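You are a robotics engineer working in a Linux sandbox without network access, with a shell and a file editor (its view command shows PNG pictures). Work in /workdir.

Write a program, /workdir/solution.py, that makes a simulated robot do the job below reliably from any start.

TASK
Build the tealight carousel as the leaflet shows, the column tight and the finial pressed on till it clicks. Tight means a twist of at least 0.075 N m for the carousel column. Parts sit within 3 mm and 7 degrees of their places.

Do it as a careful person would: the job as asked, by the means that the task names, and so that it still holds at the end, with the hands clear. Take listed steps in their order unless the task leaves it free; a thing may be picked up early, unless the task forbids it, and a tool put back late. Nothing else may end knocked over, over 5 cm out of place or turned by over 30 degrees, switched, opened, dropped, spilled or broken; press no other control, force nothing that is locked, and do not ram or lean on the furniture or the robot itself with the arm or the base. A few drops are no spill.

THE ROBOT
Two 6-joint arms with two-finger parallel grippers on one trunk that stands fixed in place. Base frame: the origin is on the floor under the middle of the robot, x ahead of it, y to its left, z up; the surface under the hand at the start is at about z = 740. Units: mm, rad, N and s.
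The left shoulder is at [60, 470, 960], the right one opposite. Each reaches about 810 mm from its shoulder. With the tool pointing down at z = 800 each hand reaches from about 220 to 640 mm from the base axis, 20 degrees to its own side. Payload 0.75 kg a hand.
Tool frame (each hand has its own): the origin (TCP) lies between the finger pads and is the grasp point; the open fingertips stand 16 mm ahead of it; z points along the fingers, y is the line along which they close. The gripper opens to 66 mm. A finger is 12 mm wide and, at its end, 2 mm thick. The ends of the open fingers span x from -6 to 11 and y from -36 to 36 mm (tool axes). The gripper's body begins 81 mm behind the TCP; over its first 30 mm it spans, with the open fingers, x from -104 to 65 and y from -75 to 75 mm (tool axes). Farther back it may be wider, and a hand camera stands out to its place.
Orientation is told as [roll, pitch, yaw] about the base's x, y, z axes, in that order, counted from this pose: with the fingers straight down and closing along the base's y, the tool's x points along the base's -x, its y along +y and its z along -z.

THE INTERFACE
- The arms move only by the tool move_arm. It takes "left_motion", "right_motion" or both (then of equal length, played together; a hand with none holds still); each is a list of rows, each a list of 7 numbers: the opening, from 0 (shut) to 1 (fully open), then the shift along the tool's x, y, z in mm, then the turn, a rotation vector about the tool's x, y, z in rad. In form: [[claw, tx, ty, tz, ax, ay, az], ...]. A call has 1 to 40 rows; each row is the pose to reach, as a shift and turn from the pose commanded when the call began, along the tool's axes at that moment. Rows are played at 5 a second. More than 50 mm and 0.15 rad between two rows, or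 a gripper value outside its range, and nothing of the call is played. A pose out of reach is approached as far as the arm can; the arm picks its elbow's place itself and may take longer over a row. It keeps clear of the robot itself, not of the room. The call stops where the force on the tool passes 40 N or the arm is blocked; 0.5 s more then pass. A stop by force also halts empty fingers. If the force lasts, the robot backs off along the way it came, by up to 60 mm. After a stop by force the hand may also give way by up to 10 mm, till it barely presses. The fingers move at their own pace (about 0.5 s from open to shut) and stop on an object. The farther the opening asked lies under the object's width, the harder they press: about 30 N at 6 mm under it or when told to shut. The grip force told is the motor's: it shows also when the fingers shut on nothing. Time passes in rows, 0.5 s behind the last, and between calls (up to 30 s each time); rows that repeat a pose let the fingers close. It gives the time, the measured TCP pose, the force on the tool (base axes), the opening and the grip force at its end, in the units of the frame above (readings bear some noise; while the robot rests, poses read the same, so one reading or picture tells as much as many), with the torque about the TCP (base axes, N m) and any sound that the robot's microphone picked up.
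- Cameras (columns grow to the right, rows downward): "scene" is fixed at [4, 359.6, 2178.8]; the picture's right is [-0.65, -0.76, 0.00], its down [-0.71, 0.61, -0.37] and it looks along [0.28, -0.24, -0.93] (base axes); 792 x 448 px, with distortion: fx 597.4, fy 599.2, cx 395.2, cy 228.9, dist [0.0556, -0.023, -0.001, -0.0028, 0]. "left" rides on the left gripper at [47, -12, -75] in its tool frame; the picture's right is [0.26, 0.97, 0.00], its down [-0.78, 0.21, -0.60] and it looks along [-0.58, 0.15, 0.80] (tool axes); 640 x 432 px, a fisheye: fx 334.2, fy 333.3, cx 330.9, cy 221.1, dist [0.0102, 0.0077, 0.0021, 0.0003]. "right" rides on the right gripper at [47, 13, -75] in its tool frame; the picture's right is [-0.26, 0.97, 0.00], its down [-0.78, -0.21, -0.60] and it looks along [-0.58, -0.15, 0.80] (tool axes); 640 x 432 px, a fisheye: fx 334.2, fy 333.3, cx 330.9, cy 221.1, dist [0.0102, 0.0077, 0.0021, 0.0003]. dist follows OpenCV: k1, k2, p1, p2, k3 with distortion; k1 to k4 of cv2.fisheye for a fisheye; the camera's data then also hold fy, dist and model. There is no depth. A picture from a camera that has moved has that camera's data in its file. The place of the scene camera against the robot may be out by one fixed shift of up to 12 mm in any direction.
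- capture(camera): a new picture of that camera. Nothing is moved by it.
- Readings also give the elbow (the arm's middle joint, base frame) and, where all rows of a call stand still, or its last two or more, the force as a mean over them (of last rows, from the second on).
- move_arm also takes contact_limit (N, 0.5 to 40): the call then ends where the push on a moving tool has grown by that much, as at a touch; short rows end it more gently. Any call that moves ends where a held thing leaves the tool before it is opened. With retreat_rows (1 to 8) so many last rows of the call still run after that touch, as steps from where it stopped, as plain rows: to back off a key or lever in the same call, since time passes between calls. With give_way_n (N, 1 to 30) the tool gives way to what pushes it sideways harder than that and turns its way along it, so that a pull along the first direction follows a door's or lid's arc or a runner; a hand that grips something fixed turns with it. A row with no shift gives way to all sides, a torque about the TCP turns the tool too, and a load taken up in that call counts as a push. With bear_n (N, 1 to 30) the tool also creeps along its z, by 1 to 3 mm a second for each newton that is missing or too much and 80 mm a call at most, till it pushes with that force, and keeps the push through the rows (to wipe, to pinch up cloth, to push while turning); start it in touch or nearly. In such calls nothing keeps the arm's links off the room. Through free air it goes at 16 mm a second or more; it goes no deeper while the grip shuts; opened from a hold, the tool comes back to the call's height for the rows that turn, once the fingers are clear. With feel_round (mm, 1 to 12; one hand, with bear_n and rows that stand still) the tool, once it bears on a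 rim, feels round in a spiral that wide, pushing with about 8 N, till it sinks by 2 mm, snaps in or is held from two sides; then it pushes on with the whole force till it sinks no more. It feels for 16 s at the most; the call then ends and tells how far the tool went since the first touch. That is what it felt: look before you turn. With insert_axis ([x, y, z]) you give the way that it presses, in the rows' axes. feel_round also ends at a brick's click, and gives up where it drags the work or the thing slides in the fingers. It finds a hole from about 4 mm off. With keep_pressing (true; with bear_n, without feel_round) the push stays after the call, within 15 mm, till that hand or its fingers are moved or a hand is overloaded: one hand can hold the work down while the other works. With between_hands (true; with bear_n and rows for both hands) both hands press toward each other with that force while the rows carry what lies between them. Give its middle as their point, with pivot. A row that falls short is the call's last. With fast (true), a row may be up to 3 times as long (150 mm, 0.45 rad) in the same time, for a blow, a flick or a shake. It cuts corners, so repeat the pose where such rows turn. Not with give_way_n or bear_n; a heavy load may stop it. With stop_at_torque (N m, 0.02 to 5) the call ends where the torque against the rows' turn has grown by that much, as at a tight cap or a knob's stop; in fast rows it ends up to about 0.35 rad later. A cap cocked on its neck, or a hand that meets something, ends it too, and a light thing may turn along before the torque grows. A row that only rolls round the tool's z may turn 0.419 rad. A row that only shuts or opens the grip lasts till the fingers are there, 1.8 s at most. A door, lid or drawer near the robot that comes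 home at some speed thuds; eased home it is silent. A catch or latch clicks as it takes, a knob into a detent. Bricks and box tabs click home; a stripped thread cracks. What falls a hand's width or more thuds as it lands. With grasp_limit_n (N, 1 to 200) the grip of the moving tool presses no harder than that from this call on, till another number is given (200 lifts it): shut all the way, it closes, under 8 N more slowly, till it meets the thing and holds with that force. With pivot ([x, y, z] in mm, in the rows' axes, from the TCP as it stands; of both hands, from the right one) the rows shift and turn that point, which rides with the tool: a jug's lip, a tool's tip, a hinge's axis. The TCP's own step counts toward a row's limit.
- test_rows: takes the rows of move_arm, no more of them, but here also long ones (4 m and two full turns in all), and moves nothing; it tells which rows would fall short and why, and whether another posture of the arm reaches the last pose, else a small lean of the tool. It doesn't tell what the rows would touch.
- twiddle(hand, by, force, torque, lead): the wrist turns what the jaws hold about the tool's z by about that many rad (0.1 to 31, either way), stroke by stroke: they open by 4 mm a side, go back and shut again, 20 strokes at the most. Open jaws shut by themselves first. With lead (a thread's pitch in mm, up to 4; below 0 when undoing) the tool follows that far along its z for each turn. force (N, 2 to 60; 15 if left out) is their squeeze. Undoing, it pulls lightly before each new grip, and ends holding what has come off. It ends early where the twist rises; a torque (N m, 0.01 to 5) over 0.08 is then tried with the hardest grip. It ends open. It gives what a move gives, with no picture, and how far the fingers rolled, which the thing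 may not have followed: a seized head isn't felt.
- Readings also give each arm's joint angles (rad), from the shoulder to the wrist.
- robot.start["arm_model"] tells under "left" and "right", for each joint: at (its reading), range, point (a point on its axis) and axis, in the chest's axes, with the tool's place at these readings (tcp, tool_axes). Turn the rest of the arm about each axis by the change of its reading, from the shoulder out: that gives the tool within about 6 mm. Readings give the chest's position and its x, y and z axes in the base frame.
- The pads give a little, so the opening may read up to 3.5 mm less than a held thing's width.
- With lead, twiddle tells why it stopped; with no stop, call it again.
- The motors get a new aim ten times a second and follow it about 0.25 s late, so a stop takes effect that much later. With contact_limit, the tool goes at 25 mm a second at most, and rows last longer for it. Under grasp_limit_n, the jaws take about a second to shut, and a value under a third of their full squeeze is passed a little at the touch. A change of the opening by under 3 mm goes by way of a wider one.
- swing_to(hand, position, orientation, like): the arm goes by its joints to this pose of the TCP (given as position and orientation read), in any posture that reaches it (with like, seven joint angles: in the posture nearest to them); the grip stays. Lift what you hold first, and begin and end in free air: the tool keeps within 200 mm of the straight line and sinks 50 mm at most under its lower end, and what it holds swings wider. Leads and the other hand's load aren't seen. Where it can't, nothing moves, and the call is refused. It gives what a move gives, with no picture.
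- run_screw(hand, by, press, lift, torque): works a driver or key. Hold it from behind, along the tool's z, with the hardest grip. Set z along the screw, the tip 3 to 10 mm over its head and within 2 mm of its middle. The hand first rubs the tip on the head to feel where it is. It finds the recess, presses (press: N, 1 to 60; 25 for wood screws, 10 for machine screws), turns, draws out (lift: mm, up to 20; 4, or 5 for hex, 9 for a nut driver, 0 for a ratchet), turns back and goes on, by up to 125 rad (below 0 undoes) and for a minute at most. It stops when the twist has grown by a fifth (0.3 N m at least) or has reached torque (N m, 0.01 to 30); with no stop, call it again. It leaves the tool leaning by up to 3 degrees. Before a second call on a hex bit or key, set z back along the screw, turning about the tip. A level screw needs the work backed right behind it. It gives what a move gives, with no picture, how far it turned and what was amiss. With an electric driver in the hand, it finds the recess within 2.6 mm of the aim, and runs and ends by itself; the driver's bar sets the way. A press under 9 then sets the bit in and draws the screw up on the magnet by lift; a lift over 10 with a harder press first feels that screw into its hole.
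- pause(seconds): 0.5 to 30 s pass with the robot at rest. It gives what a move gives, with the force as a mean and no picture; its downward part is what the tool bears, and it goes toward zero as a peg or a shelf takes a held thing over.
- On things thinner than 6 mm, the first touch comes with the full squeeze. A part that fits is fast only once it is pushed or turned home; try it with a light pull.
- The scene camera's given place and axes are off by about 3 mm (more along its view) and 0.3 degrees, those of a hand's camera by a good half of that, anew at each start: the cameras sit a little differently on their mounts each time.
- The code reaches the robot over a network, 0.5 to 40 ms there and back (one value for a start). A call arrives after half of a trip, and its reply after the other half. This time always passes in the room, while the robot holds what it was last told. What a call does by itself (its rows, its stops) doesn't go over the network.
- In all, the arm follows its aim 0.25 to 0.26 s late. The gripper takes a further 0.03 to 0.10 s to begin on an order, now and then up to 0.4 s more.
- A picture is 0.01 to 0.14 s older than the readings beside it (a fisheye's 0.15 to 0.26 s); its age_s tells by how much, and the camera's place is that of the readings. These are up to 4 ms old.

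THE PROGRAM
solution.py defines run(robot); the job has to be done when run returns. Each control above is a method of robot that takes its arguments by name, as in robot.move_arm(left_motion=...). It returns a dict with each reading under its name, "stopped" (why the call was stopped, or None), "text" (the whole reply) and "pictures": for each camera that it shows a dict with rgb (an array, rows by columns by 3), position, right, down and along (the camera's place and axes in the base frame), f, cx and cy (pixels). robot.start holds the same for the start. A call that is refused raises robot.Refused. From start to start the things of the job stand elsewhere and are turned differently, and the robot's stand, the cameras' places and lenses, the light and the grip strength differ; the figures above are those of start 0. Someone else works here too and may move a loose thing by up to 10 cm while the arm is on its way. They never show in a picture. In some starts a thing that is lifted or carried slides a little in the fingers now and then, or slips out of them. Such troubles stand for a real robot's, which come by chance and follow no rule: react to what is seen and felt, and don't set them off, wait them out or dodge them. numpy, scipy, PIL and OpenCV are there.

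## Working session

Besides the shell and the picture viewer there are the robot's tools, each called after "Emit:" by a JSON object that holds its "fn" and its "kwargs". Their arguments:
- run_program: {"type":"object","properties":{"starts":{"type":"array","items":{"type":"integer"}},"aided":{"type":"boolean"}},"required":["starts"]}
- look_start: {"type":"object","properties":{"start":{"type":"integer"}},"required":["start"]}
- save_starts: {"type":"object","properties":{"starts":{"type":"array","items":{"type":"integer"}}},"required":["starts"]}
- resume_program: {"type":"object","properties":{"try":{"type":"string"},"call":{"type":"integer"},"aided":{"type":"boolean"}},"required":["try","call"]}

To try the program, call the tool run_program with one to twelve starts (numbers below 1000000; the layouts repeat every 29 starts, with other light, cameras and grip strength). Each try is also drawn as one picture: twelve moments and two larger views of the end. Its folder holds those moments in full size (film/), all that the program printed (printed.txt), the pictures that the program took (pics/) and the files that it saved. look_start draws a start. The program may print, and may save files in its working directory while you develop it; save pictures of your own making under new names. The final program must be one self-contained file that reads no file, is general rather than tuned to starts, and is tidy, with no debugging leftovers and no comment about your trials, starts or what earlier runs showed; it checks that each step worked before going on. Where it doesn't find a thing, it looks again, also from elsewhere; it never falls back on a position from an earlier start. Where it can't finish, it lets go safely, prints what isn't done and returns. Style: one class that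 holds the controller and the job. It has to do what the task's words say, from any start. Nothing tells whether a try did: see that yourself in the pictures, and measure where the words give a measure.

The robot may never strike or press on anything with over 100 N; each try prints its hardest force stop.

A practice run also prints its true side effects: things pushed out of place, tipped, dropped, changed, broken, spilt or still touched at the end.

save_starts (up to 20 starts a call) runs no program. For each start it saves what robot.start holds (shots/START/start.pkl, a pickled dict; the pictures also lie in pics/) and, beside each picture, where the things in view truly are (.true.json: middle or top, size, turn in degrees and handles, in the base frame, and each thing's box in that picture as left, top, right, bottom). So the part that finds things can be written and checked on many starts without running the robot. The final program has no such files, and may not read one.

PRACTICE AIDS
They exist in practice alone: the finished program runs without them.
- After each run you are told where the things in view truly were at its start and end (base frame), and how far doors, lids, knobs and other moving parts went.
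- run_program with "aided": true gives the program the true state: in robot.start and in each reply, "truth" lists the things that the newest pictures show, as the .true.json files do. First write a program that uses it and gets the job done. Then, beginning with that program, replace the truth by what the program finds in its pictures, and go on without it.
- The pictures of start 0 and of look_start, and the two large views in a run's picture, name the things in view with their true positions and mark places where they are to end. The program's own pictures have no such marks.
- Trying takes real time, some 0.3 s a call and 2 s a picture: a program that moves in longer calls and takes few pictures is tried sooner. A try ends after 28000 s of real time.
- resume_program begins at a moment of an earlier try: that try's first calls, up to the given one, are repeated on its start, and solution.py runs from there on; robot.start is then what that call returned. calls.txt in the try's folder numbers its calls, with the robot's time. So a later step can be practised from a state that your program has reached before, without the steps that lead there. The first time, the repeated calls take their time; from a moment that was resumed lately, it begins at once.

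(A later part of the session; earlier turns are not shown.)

```bash
cd /workdir && cat src/b3_sight.py src/b3x_colour.py src/b4_reach.py
```

```text
# ---------------------------------------------------------------------- sight
def mount_from_fingers(views, hand):
    """Where a camera truly sits on its hand, by the outline of the dark fingers in its views."""
    share = ((np.arange(20) + .7) / 20.4)[:, None, None]
    stretch = FINGER_OUTLINE[:, 1] - FINGER_OUTLINE[:, 0]
    outline = (FINGER_OUTLINE[:, 0] + stretch * share).reshape(-1, 3)
    along = np.tile(unit(stretch), (len(share), 1))
    offset = np.zeros(3)
    for reach in (20, 15, 10, 6, 4, 3, 3):
        information, pull = np.eye(3) / 4, -offset / 4
        for view, side in ((view, side) for view in views for side in (1, -1)):
            camera = Record(**{**vars(view), 'pose': shift(*offset) @ MOUNT[hand]})
            points = (outline + [0, view.width / 2, 0]) * [1, side, 1]
            pixels, normal, slope = edge_frames(camera, points, along * [1, side, 1])
            inside = project(camera, [3, side * (view.width / 2 + 3), 5])
            outward = np.sign(((pixels - inside) * normal).sum(1))[:, None]
            steps = np.arange(-reach - 3, reach + 3.1, .5)
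            light = 10 + sample(view.rgb.max(2).astype(np.float32),
                                pixels[:, None] + (normal * outward)[:, None] * steps[:, None])
            start = (np.log(light[:, 6:-2] / light[:, 2:-6]) / np.sqrt(light[:, 2:-6])).argmax(1)
            rise = np.take_along_axis(light, start[:, None] + np.arange(9), 1)
            bright = np.clip((rise - rise[:, :1]) / (rise[:, 8:] - rise[:, :1] + 1e-3), 0, 1).sum(1)
            miss = steps[start + 8] - (bright - .5) / 2
            weighted = (-slope * outward).T * (np.clip(2 * np.log(rise[:, 8] / rise[:, 0]), 0, 1)
                                               / (1 + (2 * miss / reach) ** 2) ** 2)
            information, pull = information - weighted @ (slope * outward), pull + weighted @ miss
        offset = offset + np.linalg.solve(information, pull)
    return shift(*offset) @ MOUNT[hand]


MAT_COLOUR = np.array([70, 112, 111], np.float32)


def log_colours(smooth, gain):
    """The logarithms of red and blue against green, and green. An overexposed channel
    counts as much as the brightest one."""
    balanced = smooth * gain
    brightest = np.maximum.reduce(cv2.split(balanced))[..., None]
    red, green, blue = cv2.split(np.log(np.where(smooth > 249, brightest, balanced) + 4))
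    return red - green, blue - green, np.exp(green)


def label_colours(view, mat, gain):
    """Names each pixel's colour, after balancing by mat and table. Gives that balance; the
    given one serves where too little of the mat shows."""
    smooth = cv2.GaussianBlur(view.rgb.astype(np.float32), (0, 0), .6)
    teal = mat_pixels(view.rgb)[::3, ::3]
    few = smooth[::3, ::3]
    if teal.sum() > 600:
        gain = MAT_COLOUR / np.median(few[teal], axis=0)
        red, blue, green = log_colours(few, gain)
        table = (np.hypot(red, blue) < .07) & (green > 160) & (few[..., 1:].max(2) < 248)
        if table.sum() > 500:
            gain = gain * np.exp(-np.array([np.median(red[table]), 0, np.median(blue[table])], np.float32))
    red, blue, green = log_colours(smooth, gain)
    pixels = np.mgrid[:smooth.shape[0]:4, :smooth.shape[1]:4].T[..., ::-1] + 1.5
    outside = (np.abs(on_level(view, pixels, MAT_Z)[..., :2] - mat) - MAT_HALF).max(-1).T
    over_mat = cv2.resize(outside, smooth.shape[1::-1]) < -1.5
    glare = np.where(smooth[..., 0] > 249, .5, 1)
    view.labels = np.select(
        [np.minimum.reduce(cv2.split(smooth)) > 247,
         green * np.exp(np.maximum(red, 0)) < 45, (red > .45) & (blue > -.3),
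         (blue < -.55 * glare - .6 * red) & (green > 135), blue < -.5 - .8 * red, (red < -.27) & (blue > -.12),
         (red > .04) & (blue < -.12), green < 85, (red > .07 * glare) & (blue > .015), (red < -.1) & (blue < -.08),
         (red > -.03) & (blue < -.1), red < -.2, over_mat | (green < .85 * cv2.dilate(green, np.ones((41, 41))))],
        [GLARE, ANY, RED, YELLOW, BRASS, TEAL, WOOD, ANY, PINK, MINT, WOOD, TEAL, GREY], WHITE).astype(np.uint8)
    return gain


def match_table():
    """How well a colour of a part (row) agrees with the colour of a pixel (column)."""
    table = np.full((11, 11), -.6, np.float32)
    table[:, [TEAL, WHITE, GLARE]] = -1
    np.fill_diagonal(table, 1)
    for part, pixel, value in ((PINK, WOOD, 0), (WOOD, PINK, 0), (PINK, GREY, 0), (PINK, WHITE, -.3), (PINK, GLARE, .3),
                               (WOOD, BRASS, .5), (WOOD, GLARE, -.3), (YELLOW, BRASS, .5), (YELLOW, WOOD, 0),
                               (BRASS, YELLOW, .6), (BRASS, WOOD, .4), (GREY, WHITE, .1), (GREY, GLARE, 0), (GREY, WOOD, 0),
                               (RED, PINK, .3), (RED, WOOD, 0)):
        table[part, pixel] = value
    table[ANY] = table[:, ANY] = 0
    return table


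MATCH = match_table()


def labels_at(view, local):
    """The colours that a view has at points given in its camera's axes."""
    pixels = (through_lens(view, local) + .5).astype(np.int32)
    x, y = pixels[..., 0], pixels[..., 1]
    rows, columns = view.labels.shape
    return view.labels[y.clip(0, rows - 1), x.clip(0, columns - 1)] * ((x >= 0) & (x < columns) & (y >= 0) & (y < rows))


def colour_scores(views, shape, poses, count=160):
    """For each of many poses: the area of the shape that has the right colour in the views less
    what has a wrong one, and the area that could be judged, both in square mm."""
    coloured = np.flatnonzero(shape.colours)
    index = coloured[np.unique(np.linspace(0, len(coloured) - 1, count).astype(int))]
    points, normals = shape.skin[index].astype(np.float32), shape.normals[index].astype(np.float32)
    score, judged = np.zeros(len(poses)), np.zeros(len(poses))
    for view in views:
        local = (inverse(view.pose) @ poses).astype(np.float32)
        turned = local[:, :3, :3].transpose(0, 2, 1)
        toward = -np.einsum('nij,nj->ni', turned, unit(local[:, :3, :3] @ shape.middle + local[:, :3, 3]))
        facing = np.maximum(toward @ normals.T, 0)
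        labels = labels_at(view, points @ turned + local[:, None, :3, 3])
        score += (facing * MATCH[shape.colours[index], labels]).sum(1)
        judged += (facing * (labels > 0)).sum(1)
    area = shape.patch * len(coloured) / len(index)
    return score * area, judged * area


def judge(kind, pose, views, screens, spread, reaches=(6, 4, 3, 2, 2), hinge=None):
    """Fits a part's edges from a rough pose. Gives the part with the trust in it, 0 to 1."""
    shape = SHAPES[kind]
    pose, agreement, count = fit_edges(views, shape, pose, spread, reaches, screens, hinge)
    skin, normals, colours = (values[shape.colours > 0][::2] for values in (shape.skin, shape.normals, shape.colours))
    score = judged = 0.0
    for view in views:
        eye, points = carry(inverse(pose), view.pose[:3, 3]), carry(pose, skin)
        labels = labels_at(view, carry(inverse(view.pose), points))
        area = 2 * shape.patch * np.maximum((unit(eye - skin) * normals).sum(1), 0) * (labels > 0)
        area *= in_sight(view, points, screens) & ~hidden_by(shape, eye, skin + .3 * normals)
        score, judged = score + area @ MATCH[colours, labels], judged + area.sum()
    share = max(score, 0) / (judged + 12 * shape.radius ** .5)
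    return Record(kind=kind, pose=pose, hand=None, fitted=False, count=count, agreement=agreement, share=share,
                  trust=np.sqrt(agreement * share * count / (count + 8)))


def without(views, screens):
    """Copies of views in which the pixels of known shapes have no colour."""
    copies = [Record(**{**vars(view), 'labels': view.labels.copy()}) for view in views]
    for view in copies:
        for shape, pose in screens:
            points = carry(pose, shape.points)
            if ((points[::8] - view.pose[:3, 3]) @ view.pose[:3, 2]).min() > 15:
                pixels = project(view, points).round().astype(np.int32)
                for solid in range(len(shape.planes)):
                    outline = cv2.convexHull(pixels[shape.owner == solid])
                    cv2.fillConvexPoly(view.labels, outline, ANY)
                    cv2.polylines(view.labels, [outline], True, ANY, 2)
    return copies


def about(pivot, rotations, places):
    """Poses with these rotations that put a part's point pivot at these places."""
    poses = np.tile(np.eye(4), (len(rotations), 1, 1))
    poses[:, :3, :3], poses[:, :3, 3] = rotations, places - rotations @ pivot
    return poses


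def climb(merit, shape, pose, spread, rounds=6, axes=np.eye(3)):
    """Shakes a pose by spread (shift and turn along axes), ever less, and keeps to where its
    merit is highest. Gives the pose and that merit."""
    chance = np.random.default_rng(0)
    for _ in range(rounds):
        steps = (chance.normal(size=(100, 2, 3)) * np.reshape(spread, (2, 3)) @ axes.T).reshape(-1, 6)
        steps[0] = 0
        for _ in range(2):
            poses = about(shape.middle, Rotation.from_rotvec(steps[:, 3:]).as_matrix() @ pose[:3, :3],
                          carry(pose, shape.middle) + steps[:, :3])
            merits = merit(poses)
            best = np.argsort(-merits)
            steps = np.array([steps[best[0]], steps[best[:4]].mean(0), steps[best[:10]].mean(0)])
        pose, spread = poses[best[0]], np.multiply(spread, .7)
    return pose, merits[best[0]]


def orientations(rolls, pitches, yaws):
    return Rotation.from_euler('xyz', [(a, b, c) for a in rolls for b in pitches for c in yaws], True).as_matrix()


# For each kind: the colour that marks it, a point amid that colour, the heights over the ground
# and the breadth at which it is looked for, and the ways in which it stands or lies.
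ROUND = np.arange(0, 360, 15)
MARKS = {
    'base': (WOOD, (0, 0, 22), (22,), 45, orientations([0], [0], [0])),
    'tealight': (YELLOW, (0, 0, 15), (15,), 9, orientations([0], [0], [0])),
    'deck': (MINT, (0, 0, 12), (12,), 18, orientations([0], [0], range(0, 60, 10))),
    'hub': (WOOD, (0, 0, 18), (18,), 13, orientations([0], [0], range(0, 60, 10))),
    'tulip': (RED, (0, 0, 28), (28, 8), 4, orientations([0], [0], [0])),
    'column': (GREY, (0, 0, 25), (25, 12), 7, orientations([0], [0], [0])),
    'finial': (BRASS, (0, 0, 14), (14, 8), 4, orientations([0], [0], [0])),
    'vane': (PINK, (62, 0, 7), (5, 14, 24), 8, orientations(ROUND, (-24, -12, 0, 14, 30), range(0, 360, 12))),
}
FALLEN = np.vstack([orientations([180], [0], (0, 30)), orientations([0], [90], ROUND)])
# The turn after which a part looks the same again, and in how many steps that is tried.
SYMMETRY = {'base': (np.pi / 2, 10), 'deck': (2 * np.pi / 3, 2), 'column': (np.pi / 4, 3)}
# How far a fit may shift and turn a part: one that lies anyhow, and one that stands level.
FREE = np.array([3, 3, 3, .1, .1, .1])
LEVEL = np.array([3, 3, .01, 1e-4, 1e-4, .1])
ON_AXIS = np.array([.6, .6, .1, 1e-4, 1e-4, .1])
SEATED = np.array([.7, .7, 3, .06, .06, .1])
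HELD = np.array([1.5, .3, 1.5, .015, .05, .015])
TRUST = .42
TURNED_OVER = shift(z=6.6) @ frame(rot_x(np.pi)) @ shift(z=-6.6)
# The tool's orientations for a picture, and the point between the fingers that it is aimed by.
VIEWING = orientations([0], range(-15, 60, 15), ROUND) @ DOWN
SIGHT = np.array([6.0, 0.0, 16.0])
# The places, from the mat's middle, that the left camera surveys; the right one mirrors them.
SURVEY = ((-20, 180), (90, 90), (100, 300), (40, 450), (-110, 400), (-130, 200), (-90, 30))


# ------------------------------------------------------------- grasps and room
TIP = np.array([3.9, 0.0, 16.0])
HAND_BODY = {h: make_shape([
    (box((-32, 20), (-79, 79), (-102, -71)), ANY),
    (np.vstack([box((34, 67), (-12.5 * s - 16, -12.5 * s + 16), (-98, -64)),
                box((15,), (-10, 10), (-125, -105))]), ANY),
    (np.vstack([box((-104, -60), (-33, 33), (-83,)), box((-128, -40), (-33, 33), (-110, -147))]), ANY),
    (box((-48, 26), (-40, 40), (-235, -100)), ANY)], spacing=8) for h, s in SIDE.items()}
ARM_RADIUS = 45.0
APPROACH = 45.0
PARKED = {h: frame(DOWN, [290, 450 * s, 1000]) for h, s in SIDE.items()}
SHOULDER_STEP = np.eye(6)[1]
STAND = np.array([(x, y, 848) for x in range(108, 190, 20) for y in range(-560, 561, 14)])
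LEAFLET = np.array([(200 + .5 * z, y, TABLE_Z + z) for y in range(-320, 160, 12) for z in range(0, 265, 12)])


RELAY_COST = 7.0


def turns(count):
    return np.array([frame(rot_z(2 * np.pi * k / count)) for k in range(count)])


def hand_parts(hand, tool, width):
    """The shapes of a hand, each with its pose."""
    return ([(FINGERS[side], tool @ shift(y=side * width / 2)) for side in (1, -1)]
            + [(HAND_BODY[hand], tool)])


def finger_room(points, width):
    """How far points, in the tool's frame, keep from the fingers at this opening."""
    folded = np.array([points[:, 0], np.abs(points[:, 1]) - width / 2, points[:, 2]]).T
    return -depth_inside(FINGERS[1], folded).max(initial=-99)


def hand_room(hand, tool, width, points):
    """How far the hand keeps from points of the room; its body has to keep 5 mm more."""
    x, y, z = local = tool[:3, :3].T @ points.T - (tool[:3, 3] @ tool[:3, :3])[:, None]
    by_fingers = (np.abs(x) < 60) & (np.abs(y) < width / 2 + 60) & (np.abs(z + 15) < 65)
    by_body = (np.abs(x + 30) < 130) & (np.abs(y) < 110) & (np.abs(z + 150) < 120)
    return min(finger_room(local[:, by_fingers].T, width),
               -depth_inside(HAND_BODY[hand], local[:, by_body].T).max(initial=-99) - 5)


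def pinches(kind, centre, closing, depth, width, downward=(0, 0, -1), fitting=0.0, cost=0.0):
    """The grasps that close along one axis of a part, from all round that axis, with the
    fingertips reaching depth past centre. Those within the angle fitting of downward can
    put the part in its place."""
    shape, found = SHAPES[kind], []
    for lean in np.radians(np.arange(-180, 180, 12)):
        y = unit(closing)
        z = turn_by(y * lean) @ unit(downward)
        rotation = np.c_[np.cross(y, z), y, z]
        pose = frame(rotation, centre + z * depth - rotation @ TIP)
        local = carry(inverse(pose), shape.skin)
        if finger_room(local, width) > -.6 and depth_inside(HAND_BODY['left'], local).max() < -8:
            between = local[(np.abs(local[:, 0]) < 20) & (np.abs(local[:, 1]) < width / 2 + 8), 2]
            found.append(Record(pose=pose, width=width, lean=lean, fits=abs(lean) < fitting, cost=cost,
                                approach=max(APPROACH, TIP[2] + 14 - between.min())))
    return found


X, Y = np.eye(3)[:2]
# For each kind: its grasps, and the turns about its axis that give further ones.
GRASPS = {
    'base': (pinches('base', (0, 0, 30), Y, 4, 7.6, fitting=1.0), turns(24)),
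    'tealight': (pinches('tealight', (0, 0, 12), Y, 4, 37.8, fitting=.9), turns(24)),
    'column': (pinches('column', (0, 0, 62), Y, 5, 14, fitting=.9), turns(24)),
    'deck': (pinches('deck', (0, 0, 21), Y, 5, 24.8, fitting=.9), turns(24)),
    'tulip': (pinches('tulip', (0, 0, 21), Y, 5, 15, fitting=.9), turns(24)),
    'hub': (pinches('hub', (0, 0, 13), X, 6, 53.9, fitting=.9), turns(6)),
    'finial': (pinches('finial', (0, 0, 19), Y, 3, 16.8, fitting=.9), turns(24)),
    'vane': (pinches('vane', (10, 0, 8), Y, 4.5, 6.7, fitting=.7)
             + pinches('vane', (10, 0, 8), -Y, 4.5, 6.7, fitting=.7)
             + [grasp for roll in np.radians([30, 60, 90, 120, 150, 210, 240, 270, 300, 330]) for grasp in pinches(
                 'vane', (18, 0, 6.4), rot_x(roll) @ Y, 3, np.abs(rot_x(roll) @ Y) @ [0, 6.7, 12.8], rot_x(roll) @ UP,
                 cost=3 * abs(np.sin(2 * roll)))], turns(1)),
}


# The grasp from straight above on two flats of the column's foot, to screw it on.
SPANNER = Record(pose=frame(DOWN, [0, 0, 48]), width=25.0, cost=0.0, approach=APPROACH)
SPIRAL = np.vstack([np.zeros(3), ring(1, 0, 3), ring(1.7, 0, 3, np.pi)])
STROKE, TWIST = 1.5 * np.pi, .15


def seats(host, places, entry, point, slack, force=4, spins=24, over=0):
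    """A kind's places on its host. The part comes from over mm above its place, and its point
    meets the host entry mm above it. It is pressed with force, and is in when it lacks slack."""
    return Record(host=host, places=np.array(places), spins=turns(spins), entry=entry, over=max(over, entry),
                  point=(0, 0, point), slack=slack, force=force)


SEATS = {
    'tealight': seats('base', [shift(*centre) for centre in RINGS], 5, 0, 2.5),
    'column': seats('base', [shift(z=BASE_TOP)], 11, 0, 8),
    'deck': seats('column', [shift(z=FOOT_TOP)], SHAFT_TOP - FOOT_TOP, 0, 6, over=PIN_TOP - FOOT_TOP),
    'tulip': seats('deck', [shift(*(centre - 9 * UP)) for centre in DECK_HOLES], 9, 0, 4),
    'hub': seats('column', [shift(z=SHAFT_TOP)], PIN_TOP - SHAFT_TOP, 0, 5),
    'vane': seats('hub', turns(6) @ shift(*HUB_HOLES[0]), 14, -14, 4, spins=1),
    'finial': seats('column', [shift(z=SHAFT_TOP + 20)], 10, 0, 1.2, force=20),
}


def lying_vane(roll, pitch):
    pose = frame(orientations([roll], [pitch], [0])[0], [-41, 0, 0])
    return shift(z=-carry(pose, SHAPES['vane'].corners)[:, 2].min()) @ pose


# The poses in which a part may be laid down, the most useful first, each with those from which it
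# falls into that pose: a vane lies on its blade or on one of its sides.
RESTS = {kind: [[np.eye(4)]] for kind in KIT}
RESTS['vane'] = [[lying_vane(-32, 11.3), lying_vane(-43, 4), lying_vane(-15, 3), lying_vane(0, 3)],
                 [lying_vane(-87, -13)], [lying_vane(93, -13), lying_vane(75, -13)]]
NOTHING = np.zeros((0, 3))


def near(points, pose, radius):
    return points[np.linalg.norm(points - pose[:3, 3], axis=1) < radius]


def tightness(room):
    """The cost of passing something with only that much room."""
    return 10 * np.exp(-max(room, -10) / 2.2) + np.exp(-room / 8) + 20 * max(.5 - room, 0)


def postures(hand, poses, zeros):
    """Joint readings for many tool poses at once, given the errors of the joints' zeros, and
    how awkward each posture is; inf out of reach."""
    wrist = poses[:, :3, 3] - poses[:, :3, 2] * HAND_LENGTH - SHOULDER[hand]
    upper, crank = np.linalg.norm(UPPER_ARM), np.arctan2(UPPER_ARM[0], UPPER_ARM[2])
    cosine = ((wrist * wrist).sum(1) - upper ** 2 - FOREARM ** 2) / (2 * upper * FOREARM)
    bend = np.arccos(np.clip(cosine, -1, 1))
    waist = np.arctan2(wrist[:, 1], wrist[:, 0])
    lift = (np.arctan2(np.hypot(wrist[:, 0], wrist[:, 1]), wrist[:, 2]) - crank
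            - np.arctan2(FOREARM * np.sin(bend), upper + FOREARM * np.cos(bend)))
    m = Rotation.from_euler('ZY', np.c_[waist, lift + bend + crank]).inv().as_matrix() @ poses[:, :3, :3]
    q = np.c_[waist, lift, bend + crank, np.arctan2(m[:, 1, 2], m[:, 0, 2]),
              np.arccos(np.clip(m[:, 2, 2], -1, 1)), np.arctan2(m[:, 2, 1], -m[:, 2, 0])] - zeros
    slack = np.minimum(q - EASY_LOW, EASY_HIGH - q)
    awkward = 3 * np.exp(-np.maximum(slack, 0) / .15).sum(1) + .05 * q[:, 5] ** 2 + .15 * q[:, 3] ** 2
    return q, np.where(slack.min(1) > 0, awkward, np.inf)


EASY_LOW = np.array([-1.9, -1.4, .5, -2.4, .3, -2.8])
EASY_HIGH = np.array([1.9, 1.17, 2.8, 2.4, 2.1, 2.8])
```

```bash
cd /workdir && cat src/c_ctrl.py
```

```text
class CarouselBuilder:
    """The controller of the two arms, and the job."""

    def __init__(self, robot):
        self.robot = robot
        self.arms = {h: Record(errors=np.zeros(len(ARM_SPREAD)), covariance=np.diag(ARM_SPREAD ** 2),
                               mount=MOUNT[h], gain=np.ones(3, np.float32), q=None, claw=1.0,
                               trim=np.zeros(6), sightings=0, load=None, grasp=None, grip=None) for h in HANDS}
        self.take(robot.start)
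        for hand, arm in self.arms.items():
            view = make_view(robot.start['pictures'][hand])
            view.width = arm.width
            arm.mount = mount_from_fingers([view], hand)
            arm.errors[21:24] = (arm.mount - MOUNT[hand])[:3, 3]
            self.guess_aim(hand)
        self.scene = make_view(robot.start['pictures']['scene'])
        self.mat, self.tight = self.find_mat(), False
        self.things = [Record(kind=kind, pose=shift(*(self.mat + [x, y]), MAT_Z), hand=None, fitted=False)
                       for kind, x, y in RACKS]

    # ------------------------------------------------------- readings and poses
    def take(self, reply):
        """Notes the readings of a reply."""
        self.reply = reply
        for hand, arm in self.arms.items():
            pose = frame(Rotation.from_euler('xyz', reply[hand + '_orientation']).as_matrix() @ DOWN,
                         reply[hand + '_position'])
            told = np.delete(reply[hand + '_joint angles'], 2) * np.where([1, 0, 0, 1, 0, 1], -SIDE[hand], 1)
            q = arm_joints(hand, pose, told)
            q = told if q is None else q
            if arm.q is not None:
                kept = np.ones(len(ARM_SPREAD))
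                kept[PLAY] = np.exp(-np.abs(q - arm.q) / .1)
                arm.errors = arm.errors * kept
                arm.covariance = arm.covariance * np.outer(kept, kept) + np.diag((1 - kept ** 2) * ARM_SPREAD ** 2)
            arm.q, arm.width = q, reply[hand + '_gripper_width']
            arm.force = np.array(reply[hand + '_contact_force'])
        return reply

    def tool(self, hand, q=None):
        """The tool's true pose, now or at the joint readings q."""
        arm = self.arms[hand]
        return camera_pose(hand, arm.q if q is None else q, arm.errors) @ inverse(arm.mount)

    def joints_for(self, hand, pose, near=None):
        """The joint readings at which the tool truly has this pose, None out of reach."""
        q = arm_joints(hand, pose, near)
        if q is None:
            q = arm_joints(hand, nudged(pose, np.r_[20 * unit(SHOULDER[hand] - pose[:3, 3]), 0, 0, 0]), near)
        for _ in range(3):
            if q is None:
                break
            q = arm_joints(hand, nudged(arm_pose(hand, q), difference(pose, self.tool(hand, q))), q)
        return q

    def find_mat(self):
        """The middle of the mat, by the scene camera."""
        mask = cv2.morphologyEx(mat_pixels(self.scene.rgb).astype(np.uint8), cv2.MORPH_OPEN, np.ones((5, 5)))
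        points = on_level(self.scene, np.argwhere(mask)[:, ::-1], MAT_Z)[:, :2]
        points = points[(np.abs(points - np.median(points, 0)) < 2 * MAT_HALF).all(1)]
        return np.percentile(points, [.3, 99.7], axis=0).mean(0)

    def look(self, hand):
        """A picture with its true pose. What the mat's grid shows also corrects the arm's model."""
        arm = self.arms[hand]
        time.sleep(PICTURE_AGE)
        view = make_view(self.robot.capture(camera=hand)['pictures'][hand])
        view.hand, view.width = hand, arm.width
        view.pose = expected = camera_pose(hand, arm.q, arm.errors)
        new = arm.sightings < 4
        found = pose_from_grid(view, self.mat, new) or pose_from_grid(view, self.mat, True)
        view.on_grid = False
        if found:
            view.pose, covariance = found
            if new:
                view.pose[:2, 3] += cell_from_outline(view, self.mat)
            slopes = np.array([difference(camera_pose(hand, arm.q, arm.errors + step), expected)
                               for step in np.diag(ARM_SPREAD / 10)]).T / (ARM_SPREAD / 10)
            miss = difference(view.pose, expected)
            spread = slopes @ arm.covariance @ slopes.T + covariance + np.diag([.15] * 3 + [.0007] * 3) ** 2
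            view.surprise, view.miss = miss @ np.linalg.solve(spread, miss), miss
            if view.surprise < 400:
                gain = arm.covariance @ slopes.T @ np.linalg.inv(spread)
                arm.errors = arm.errors + gain @ miss
                arm.covariance = arm.covariance - gain @ spread @ gain.T
                arm.sightings += 1
                view.on_grid = True
        if not view.on_grid or np.trace(covariance[:3, :3]) > .3:
            view.pose = camera_pose(hand, arm.q, arm.errors)
        view.tool = view.pose @ inverse(arm.mount)
        view.screens = hand_parts(hand, view.tool, arm.width)[:2]
        view.screens += hand_parts(OTHER[hand], self.tool(OTHER[hand]), self.arms[OTHER[hand]].width)
        arm.gain = label_colours(view, self.mat, arm.gain)
        return view

    # ------------------------------------------------------------------ moving
    @staticmethod
    def friction(hand, q):
        """How far each joint's aim has to lead for the joint to slide."""
        return STICTION[0] + STICTION[1] * np.abs(weight_torques(hand, q))

    def resting_aim(self, hand, q, push=0.0):
        """The joint aims that hold the arm at q; push, -1 to 1, takes up each joint's friction."""
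        return q + SAG[0] + SAG[1] * weight_torques(hand, q) + push * self.friction(hand, q)

    def guess_aim(self, hand):
        """Stands in for the arm's aim after a call that has changed it by itself."""
        arm = self.arms[hand]
        arm.aim, arm.push, arm.aim_known = self.resting_aim(hand, arm.q), np.zeros(6), False

    def play(self, hand, aims, **options):
        """Sends the arm through joint aims, a row each. Tells whether all were played."""
        arm = self.arms[hand]
        corners, aims = [arm.aim] + list(aims), []
        for a, b in zip(corners, corners[1:]):
            step = difference(arm_pose(hand, b), arm_pose(hand, a))
            count = int(max(np.linalg.norm(step[:3]) / 47, np.linalg.norm(step[3:]) / .14, np.abs(b - a).max() / .14)) + 1
            aims += list(np.linspace(a, b, count + 1)[1:])
        while aims:
            rows, back = [], inverse(arm_pose(hand, arm.aim))
            for aim in aims[:40]:
                step = back @ arm_pose(hand, aim)
                turn = turn_of(step[:3, :3])
                if np.linalg.norm(turn) > 2 and rows:
                    break
                rows.append([float(v) for v in (arm.claw, *step[:3, 3], *turn)])
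            reply = self.take(self.robot.move_arm(**{hand + '_motion': rows}, **options))
            arm.aim, aims = aims[len(rows) - 1], aims[len(rows):]
            if reply['stopped'] or np.linalg.norm(arm_pose(hand, arm.aim)[:3, 3] - reply[hand + '_position']) > 55:
                self.guess_aim(hand)
                return False
        return True

    def swing(self, hand, q):
        """Goes through free air to the joint readings q, after which the arm's aim is known."""
        arm = self.arms[hand]
        aim = self.resting_aim(hand, q)
        pose = arm_pose(hand, aim)
        like = np.insert(q * np.where([1, 0, 0, 1, 0, 1], -SIDE[hand], 1), 2, 0)
        self.take(self.robot.swing_to(
            hand=hand, position=pose[:3, 3].tolist(), like=like.tolist(),
            orientation=Rotation.from_matrix(pose[:3, :3] @ DOWN).as_euler('xyz').tolist()))
        arm.aim, arm.push, arm.aim_known = aim, np.zeros(6), True

    def follow(self, hand, path, pace=35.0):
        """Follows a list of joint readings at pace mm a row, making up for sag and friction."""
        arm = self.arms[hand]
        corners, rows = [arm.q] + list(path), []
        for a, b in zip(corners, corners[1:]):
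            poses = [arm_pose(hand, a + (b - a) * t) for t in np.linspace(0, 1, 5)]
            steps = np.array([difference(p, o) for o, p in zip(poses, poses[1:])])
            rows.append(4 * max(np.linalg.norm(steps[:, :3], axis=1).max() / pace, 1e-6,
                                np.linalg.norm(steps[:, 3:], axis=1).max() / min(.105, pace / 200)))
        times = np.r_[0, np.cumsum(rows)]
        samples = np.linspace(0, times[-1], int(np.ceil(times[-1])) + 1)
        track = np.array([np.interp(samples, times, joint) for joint in np.array(corners).T]).T
        pushes = np.clip(np.diff(track, axis=0) * min(len(track) - 1, 4) / .002, -1, 1)
        aims = [self.resting_aim(hand, q, push) for q, push in zip(track[1:], pushes)]
        arm.push, arm.trim = np.zeros(6), arm.trim * np.exp(-np.abs(track[-1] - arm.q).max())
        return self.play(hand, aims + [aims[-1], self.resting_aim(hand, track[-1])])

    def line(self, hand, pose, start=None):
        """Joint readings along the straight way to a true pose, None where it is out of reach."""
        q = self.arms[hand].q if start is None else start
        origin = self.tool(hand, q)
        step = difference(pose, origin)
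        count = int(max(np.linalg.norm(step[:3]) / 15, np.linalg.norm(step[3:]) / .15)) + 1
        path = []
        for i in range(count):
            q = self.joints_for(hand, nudged(origin, step * (i + 1) / count), q)
            if q is None or np.any(q < JOINT_LOW + .03) or np.any(q > JOINT_HIGH - .03):
                return None
            path.append(q)
        return path

    def move(self, hand, pose, pace=20.0):
        path = self.line(hand, pose)
        if path is None:
            raise Trouble('a place is out of reach')
        return self.follow(hand, path, pace)

    def calm(self, hand):
        """The joint readings without the wrist's tremor, which scatters it about its aim."""
        arm = self.arms[hand]
        return np.r_[arm.q[:3], (arm.q + arm.aim - self.resting_aim(hand, arm.q) - arm.trim)[3:]]

    def miss(self, hand, pose, point, axis, q=None):
        """What the tool's point lacks to be as in pose: along axis, and sideways."""
        lack = carry(pose, point) - carry(self.tool(hand, q), point)
        return lack @ axis, lack - axis * (lack @ axis)

    def creep(self, hand, pose, point, axis, ahead, free=True):
        """A small step: ahead mm along axis, and sideways to where the tool's point is in pose.
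        Waist and elbow stick most, so they rest unless the step needs them."""
        arm, q = self.arms[hand], self.calm(hand)
        _, joints, axes = arm_chain(hand, q)
        moves = np.c_[np.cross(axes, carry(arm_pose(hand, q), point) - joints), axes].T
        task, step = np.vstack([moves[:3], 200 * axis @ moves[3:]]), np.zeros(6)
        step[NIMBLE] = np.linalg.solve(task[:, NIMBLE], np.r_[ahead * axis, 0])
        if np.linalg.norm(moves[3:] @ step) > .0025 * abs(ahead):
            step = np.linalg.solve(moves, np.r_[ahead * axis, 0, 0, 0])
        task[:3] -= np.outer(axis, axis @ task[:3])
        wanted = np.r_[self.miss(hand, pose, point, axis, q)[1], 200 * difference(pose, self.tool(hand, q))[3:] @ axis]
        step[3:] += np.linalg.lstsq(task[:, 3:], wanted, rcond=None)[0]
        push = np.sign(step) * (np.abs(step) > .0005) * [1, 1, 1, 0, 0, 0]
        push[1] = push[1] or arm.push[1]
        start = np.where(push * arm.push > 0, arm.aim,
                         self.resting_aim(hand, q, .8 * push) + arm.trim)
        rows = int(abs(ahead) / 4) + 1
        arm.push = push
        # The arm ignores turns under 10 mrad; a small roll there and back makes it heed them.
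        played = self.play(hand, [start + step * (i + 1) / rows + .025 * ROLL for i in range(rows)] + [start + step])
        if free and played:
            arm.trim[3:5] += .2 * (self.calm(hand) - arm.q)[3:5]
        return played

    def settle(self, hand, pose, point, axis, tries=4):
        """Comes along axis, through free air, till the tool's point is as in pose."""
        for count in range(tries):
            ahead, sideways = self.miss(hand, pose, point, axis)
            if np.linalg.norm(sideways) > 4 or np.linalg.norm(difference(pose, self.tool(hand))[3:]) > .04:
                self.move(hand, nudged(pose, np.r_[-axis * np.clip(ahead, 0, 4), 0, 0, 0]), 8)
            elif count and -2 < ahead < 1.2 and np.linalg.norm(self.miss(hand, pose, point, axis, self.calm(hand))[1]) < .5:
                return
            else:
                self.creep(hand, pose, point, axis, 0 if -2 < ahead < .8 else ahead - .4 - .2 * max(ahead - 3, 0))

    def relax(self, hand):
        """Lets the arm rest where it is."""
        arm = self.arms[hand]
        arm.push = np.zeros(6)
        self.play(hand, [self.resting_aim(hand, arm.q)])

    def leaning(self, hand):
        """By how many mm the shoulder's aim lies deeper than is needed to go down in free air."""
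        arm = self.arms[hand]
        lever = np.linalg.norm((self.tool(hand)[:3, 3] - SHOULDER[hand])[:2])
        return (arm.aim - self.resting_aim(hand, arm.q, 1.0))[1] * lever

    def set_claw(self, hand, width, **options):
        arm = self.arms[hand]
        arm.claw = float(np.clip(width / FULL_OPENING, 0, 1))
        self.take(self.robot.move_arm(**{hand + '_motion': [[arm.claw, 0, 0, 0, 0, 0, 0]] * 2}, **options))
```

```bash
cd /workdir && cat src/cf_find.py
```

```text
    # ------------------------------------------------------------------ finding
    def screens(self, *skipped):
        """The shapes and poses of all known things but the skipped ones."""
        return [(SHAPES[thing.kind], self.pose_of(thing)) for thing in self.things
                if not any(thing is other for other in skipped)]

    def candidates(self, kind, views, centre=None, radius=None):
        """Places at which the views show the colour of a kind, the likeliest first."""
        colour, _, heights, breadth, _ = MARKS[kind]
        low, high = self.mat - [210, 560], self.mat + [260, 560]
        if centre is not None:
            low, high = np.maximum(low, centre[:2] - radius - breadth), np.minimum(high, centre[:2] + radius + breadth)
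        flat = np.moveaxis(np.mgrid[low[0]:high[0]:4, low[1]:high[1]:4], 0, -1)
        on_leaflet = ((flat - self.mat > LEAFLET.min(0)[:2] - 10).all(-1)
                      & (flat[..., 1] - self.mat[1] < LEAFLET[:, 1].max()))
        layers, maps = [], []
        for height in heights:
            layers.append(np.dstack([flat, self.ground(flat) + height]))
            labels = np.array([labels_at(view, carry(inverse(view.pose), layers[-1]).astype(np.float32))
                               for view in views])
            share = (labels == colour).sum(0) / ((labels > 0).sum(0) + .5) * ~on_leaflet
            maps.append(cv2.GaussianBlur(share, (0, 0), breadth / 4))
        best, level = np.max(maps, 0), np.argmax(maps, 0)
        peaks = np.argwhere((best >= cv2.dilate(best, np.ones((9, 9)))) & (best > .05))
        return [layers[level[i, j]][i, j] for i, j in peaks[np.argsort(-best[tuple(peaks.T)])]]

    @staticmethod
    def views_of(views, place, count=4):
        """The views that show most around a place, the nearest first."""
        around = place + np.vstack([ring(12, 0, 4), ring(45, 0, 8)])
        shown = [np.mean((labels_at(view, carry(inverse(view.pose), around)) > 0) * np.repeat([2, .5], [4, 8]))
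                 / np.linalg.norm(view.pose[:3, 3] - place) for view in views]
        return [views[i] for i in np.argsort(shown)[::-1][:count] if shown[i] > 0]

    def lying_merit(self, views, shape, count=160):
        """A measure of poses: how well their colours fit and how well they rest on the ground."""
        corners = shape.corners[::len(shape.corners) // 40 + 1]

        def merit(poses):
            points = corners @ poses[:, :3, :3].transpose(0, 2, 1) + poses[:, None, :3, 3]
            gap = (points[..., 2] - self.ground(points, -2)).min(1)
            unrest = np.maximum(-gap - 1, 0) + np.clip(gap - 2, 0, 10) / 4
            return colour_scores(views, shape, poses, count)[0] / len(views) - unrest * shape.radius * .6
        return merit

    def upright(self, kind, pose):
        """The pose set level on the ground, if it nearly is so; else None."""
        rim = carry(pose, ring(12 if kind in ('deck', 'hub', 'base') else 2, 0, 8))
        ground = self.ground(rim).max()
        if pose[2, 2] > np.cos(.07 if SHAPES[kind].radius > 25 else .2) and abs(pose[2, 3] - ground) < 4:
            return frame(rot_z(np.arctan2(pose[1, 0], pose[0, 0])), [*pose[:2, 3], ground])
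        return None

    def identify(self, kind, place, views, screens, fallen):
        """The part of this kind that best explains the views near a place."""
        shape, (_, pivot, heights, breadth, rotations) = SHAPES[kind], MARKS[kind]
        views = self.views_of(views, place)
        if not views:
            return None
        level = kind == 'base' or kind != 'vane' and not fallen
        if level:
            place = np.r_[place[:2], self.ground(place) + heights[0]]
        elif kind != 'vane':
            rotations = np.vstack([rotations, FALLEN])
        poses = about(np.array(pivot, float), rotations, place)
        merits = self.lying_merit(views[:3], shape, 70)(poses)
        merit, found = self.lying_merit(views, shape), []
        for _ in range(1 if level else 7):
            pose = poses[merits.argmax()]
            merits[np.einsum('nij,ij->n', poses[:, :3, :3], pose[:3, :3]) > 2.6] = -np.inf
            reach = max(breadth / 3, 3)
            found.append(climb(merit, shape, pose, [reach, reach, 1.5, .01, .01, .1] if level
                               else [reach, reach, 3, .12, .12, .12]))
        found = [judge(kind, self.spun(kind, pose, views, screens), views, screens, FREE)
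                 for pose, _ in sorted(found, key=lambda option: -option[1])[:4]]

        def worth(part):
            return part.agreement * merit(part.pose[None])[0]

        best = max(found, key=worth)
        if kind == 'vane':
            return max(best, judge(kind, best.pose @ TURNED_OVER, views, screens, FREE), key=worth)
        level = self.upright(kind, best.pose)
        if level is not None:
            best = max(best, judge(kind, level, views, screens, LEVEL, (3, 2)),
                       key=lambda part: part.trust + .06 * is_level(part.pose))
        return best

    @staticmethod
    def spun(kind, pose, views, screens):
        """The pose turned about its axis so that rings, holes and flats lie as in the views."""
        period, count = SYMMETRY.get(kind, (0, 0))
        if not count:
            return pose
        shape = SHAPES[kind]
        pose = fit_edges(views, shape, pose, LEVEL, (8, 5, 3), screens)[0]
        options = [fit_edges(views[:2], shape, pose @ frame(rot_z(period * k / count)), LEVEL, (5, 2), screens)
                   for k in range(count)]
        return max(options, key=lambda option: option[1])[0]

    def find(self, kind, views, centre=None, radius=None, fallen=False):
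        """A part of this kind that the views show and that is not known yet, or None."""
        screens, best = self.screens(), None
        views = without(views, [screen for screen in screens if screen[0] is not SHAPES['base'] or not fallen])
        for place in self.candidates(kind, views, centre, radius)[:4]:
            found = self.identify(kind, place, views, screens, fallen)
            if found and (best is None or found.trust > best.trust):
                best = found
            if best and best.trust > .68:
                break
        return best if best and best.trust > TRUST else None

    def parts(self, kind, fitted=None):
        return [thing for thing in self.things if thing.kind == kind and fitted in (None, thing.fitted)]

    def missing(self):
        return [kind for kind in MARKS if len(self.parts(kind)) < KIT[kind]]

    def take_stock(self, views, centre=None, radius=None, fallen=False):
        """Looks in the views for the parts that are not known."""
        for kind in self.missing():
            while kind in self.missing():
                found = self.find(kind, views, centre, radius, fallen)
                if not found:
                    break
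                self.things.append(found)

    def view_of(self, place, distance, taken=(), hands=HANDS):
        """A picture of a place from that far, from another side than the views taken."""
        options, points = [], self.obstacles()
        for hand in hands:
            arm, eye = self.arms[hand], MOUNT[hand][:3, 3]
            tools = about(eye + distance * unit(SIGHT - eye), VIEWING, place)
            q, costs = self.reach_costs(hand, tools, [])
            rays = VIEWING @ unit(SIGHT - eye)
            costs += 5 * (1 + rays[:, 2]) + .3 * np.abs(q - arm.q).max(1) + 10 * bool(arm.load)
            for view in taken:
                costs += 3 * np.exp(-np.square(rays - unit(place - view.pose[:3, 3])).sum(1) / .2)
            options += [(cost, hand, tool) for cost, tool in zip(costs, tools) if cost < np.inf]
        for _, hand, tool in sorted(options, key=lambda option: option[0]):
            if self.room(hand, tool, FULL_OPENING, points) > 25:
                self.park(OTHER[hand])
                if not self.arms[hand].load:
                    self.arms[hand].claw = 1.0
                self.travel(hand, tool)
                return [self.look(hand)]
        return []

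    def survey(self, earlier=()):
        """Pictures of the whole workplace, from other sides than the earlier ones."""
        views = []
        for hand in HANDS:
            for x, y in SURVEY:
                place = np.r_[self.mat + [x, y * SIDE[hand]], MAT_Z]
                taken = self.views_of(earlier, place, 2) + views[-1:]
                views += self.view_of(place, 310 if self.arms[hand].sightings else 270, taken, [hand])
        return views

    def search(self, place=None):
        """Finds the parts that are not known: around a place first, then everywhere."""
        views = []
        for count in range(0 if place is None else 4):
            views += self.view_of(place, 270, views)
            if count and views:
                self.take_stock(views, place, 150, count > 1)
            if not self.missing():
                return
        for again in (False, True):
            views += self.survey(views)
            self.take_stock(views)
            if again or place is not None:
                self.take_stock(views, fallen=True)
            if not self.missing():
                return

    def forget(self, thing):
        """Drops a thing from the known ones. Gives the place on the ground where it last was."""
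        place = carry(self.pose_of(thing), SHAPES[thing.kind].middle)
        self.things = [other for other in self.things if other is not thing]
        if thing.hand:
            self.arms[thing.hand].load = None
        return np.r_[place[:2], self.ground(place)]

    def confirm(self, thing, view, spread=None, reaches=(9, 6, 4, 3, 2, 2)):
        """Corrects the pose of a thing that lies by a close view. Tells whether it is there."""
        spread = (LEVEL if is_level(thing.pose) else FREE / 2) if spread is None else spread
        seen = judge(thing.kind, thing.pose, [view], self.screens(thing), spread, reaches)
        if seen.trust > TRUST:
            self.put_at(thing, seen.pose)
        return seen.trust > TRUST

    def put_at(self, thing, pose):
        """Notes a thing's new pose; what is fitted to it goes along."""
        step = pose @ inverse(thing.pose)
        thing.pose = pose
        for other in self.things:
            if other.fitted and other.kind != 'base' and SEATS[other.kind].host == thing.kind:
                self.put_at(other, step @ other.pose)

    def confirm_load(self, hand, view):
        """Corrects how a hand holds its load by a view. Tells whether the load shows, or is hidden."""
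        arm = self.arms[hand]
        kind, pose, hinge = arm.load.kind, view.tool @ arm.grip, view.tool @ shift(*TIP) @ shift(z=-4)
        screens = self.screens(arm.load)
        seen = judge(kind, pose, [view], screens, HELD, hinge=hinge)
        if seen.count < 15:
            return True

        def better(spread, axes, fit_spread):
            slid = climb(lambda poses: colour_scores([view], SHAPES[kind], poses)[0], SHAPES[kind], pose, spread, axes=axes)[0]
            return max(seen, judge(kind, slid, [view], screens, fit_spread, hinge=hinge),
                       key=lambda option: option.trust + .04 * (option is seen))

        for reach in (1, 2.5) if seen.trust < .65 else ():
            seen = better(reach * np.array([3, 0, 3, 0, .12, 0]), view.tool[:3, :3], HELD * 2)
        if seen.trust < .6 and kind == 'vane':
            seen = better([3, 3, 3, .3, .08, .08], pose[:3, :3], FREE)
        if seen.trust > TRUST:
            arm.grip = inverse(view.tool) @ seen.pose
        return seen.trust > TRUST
```

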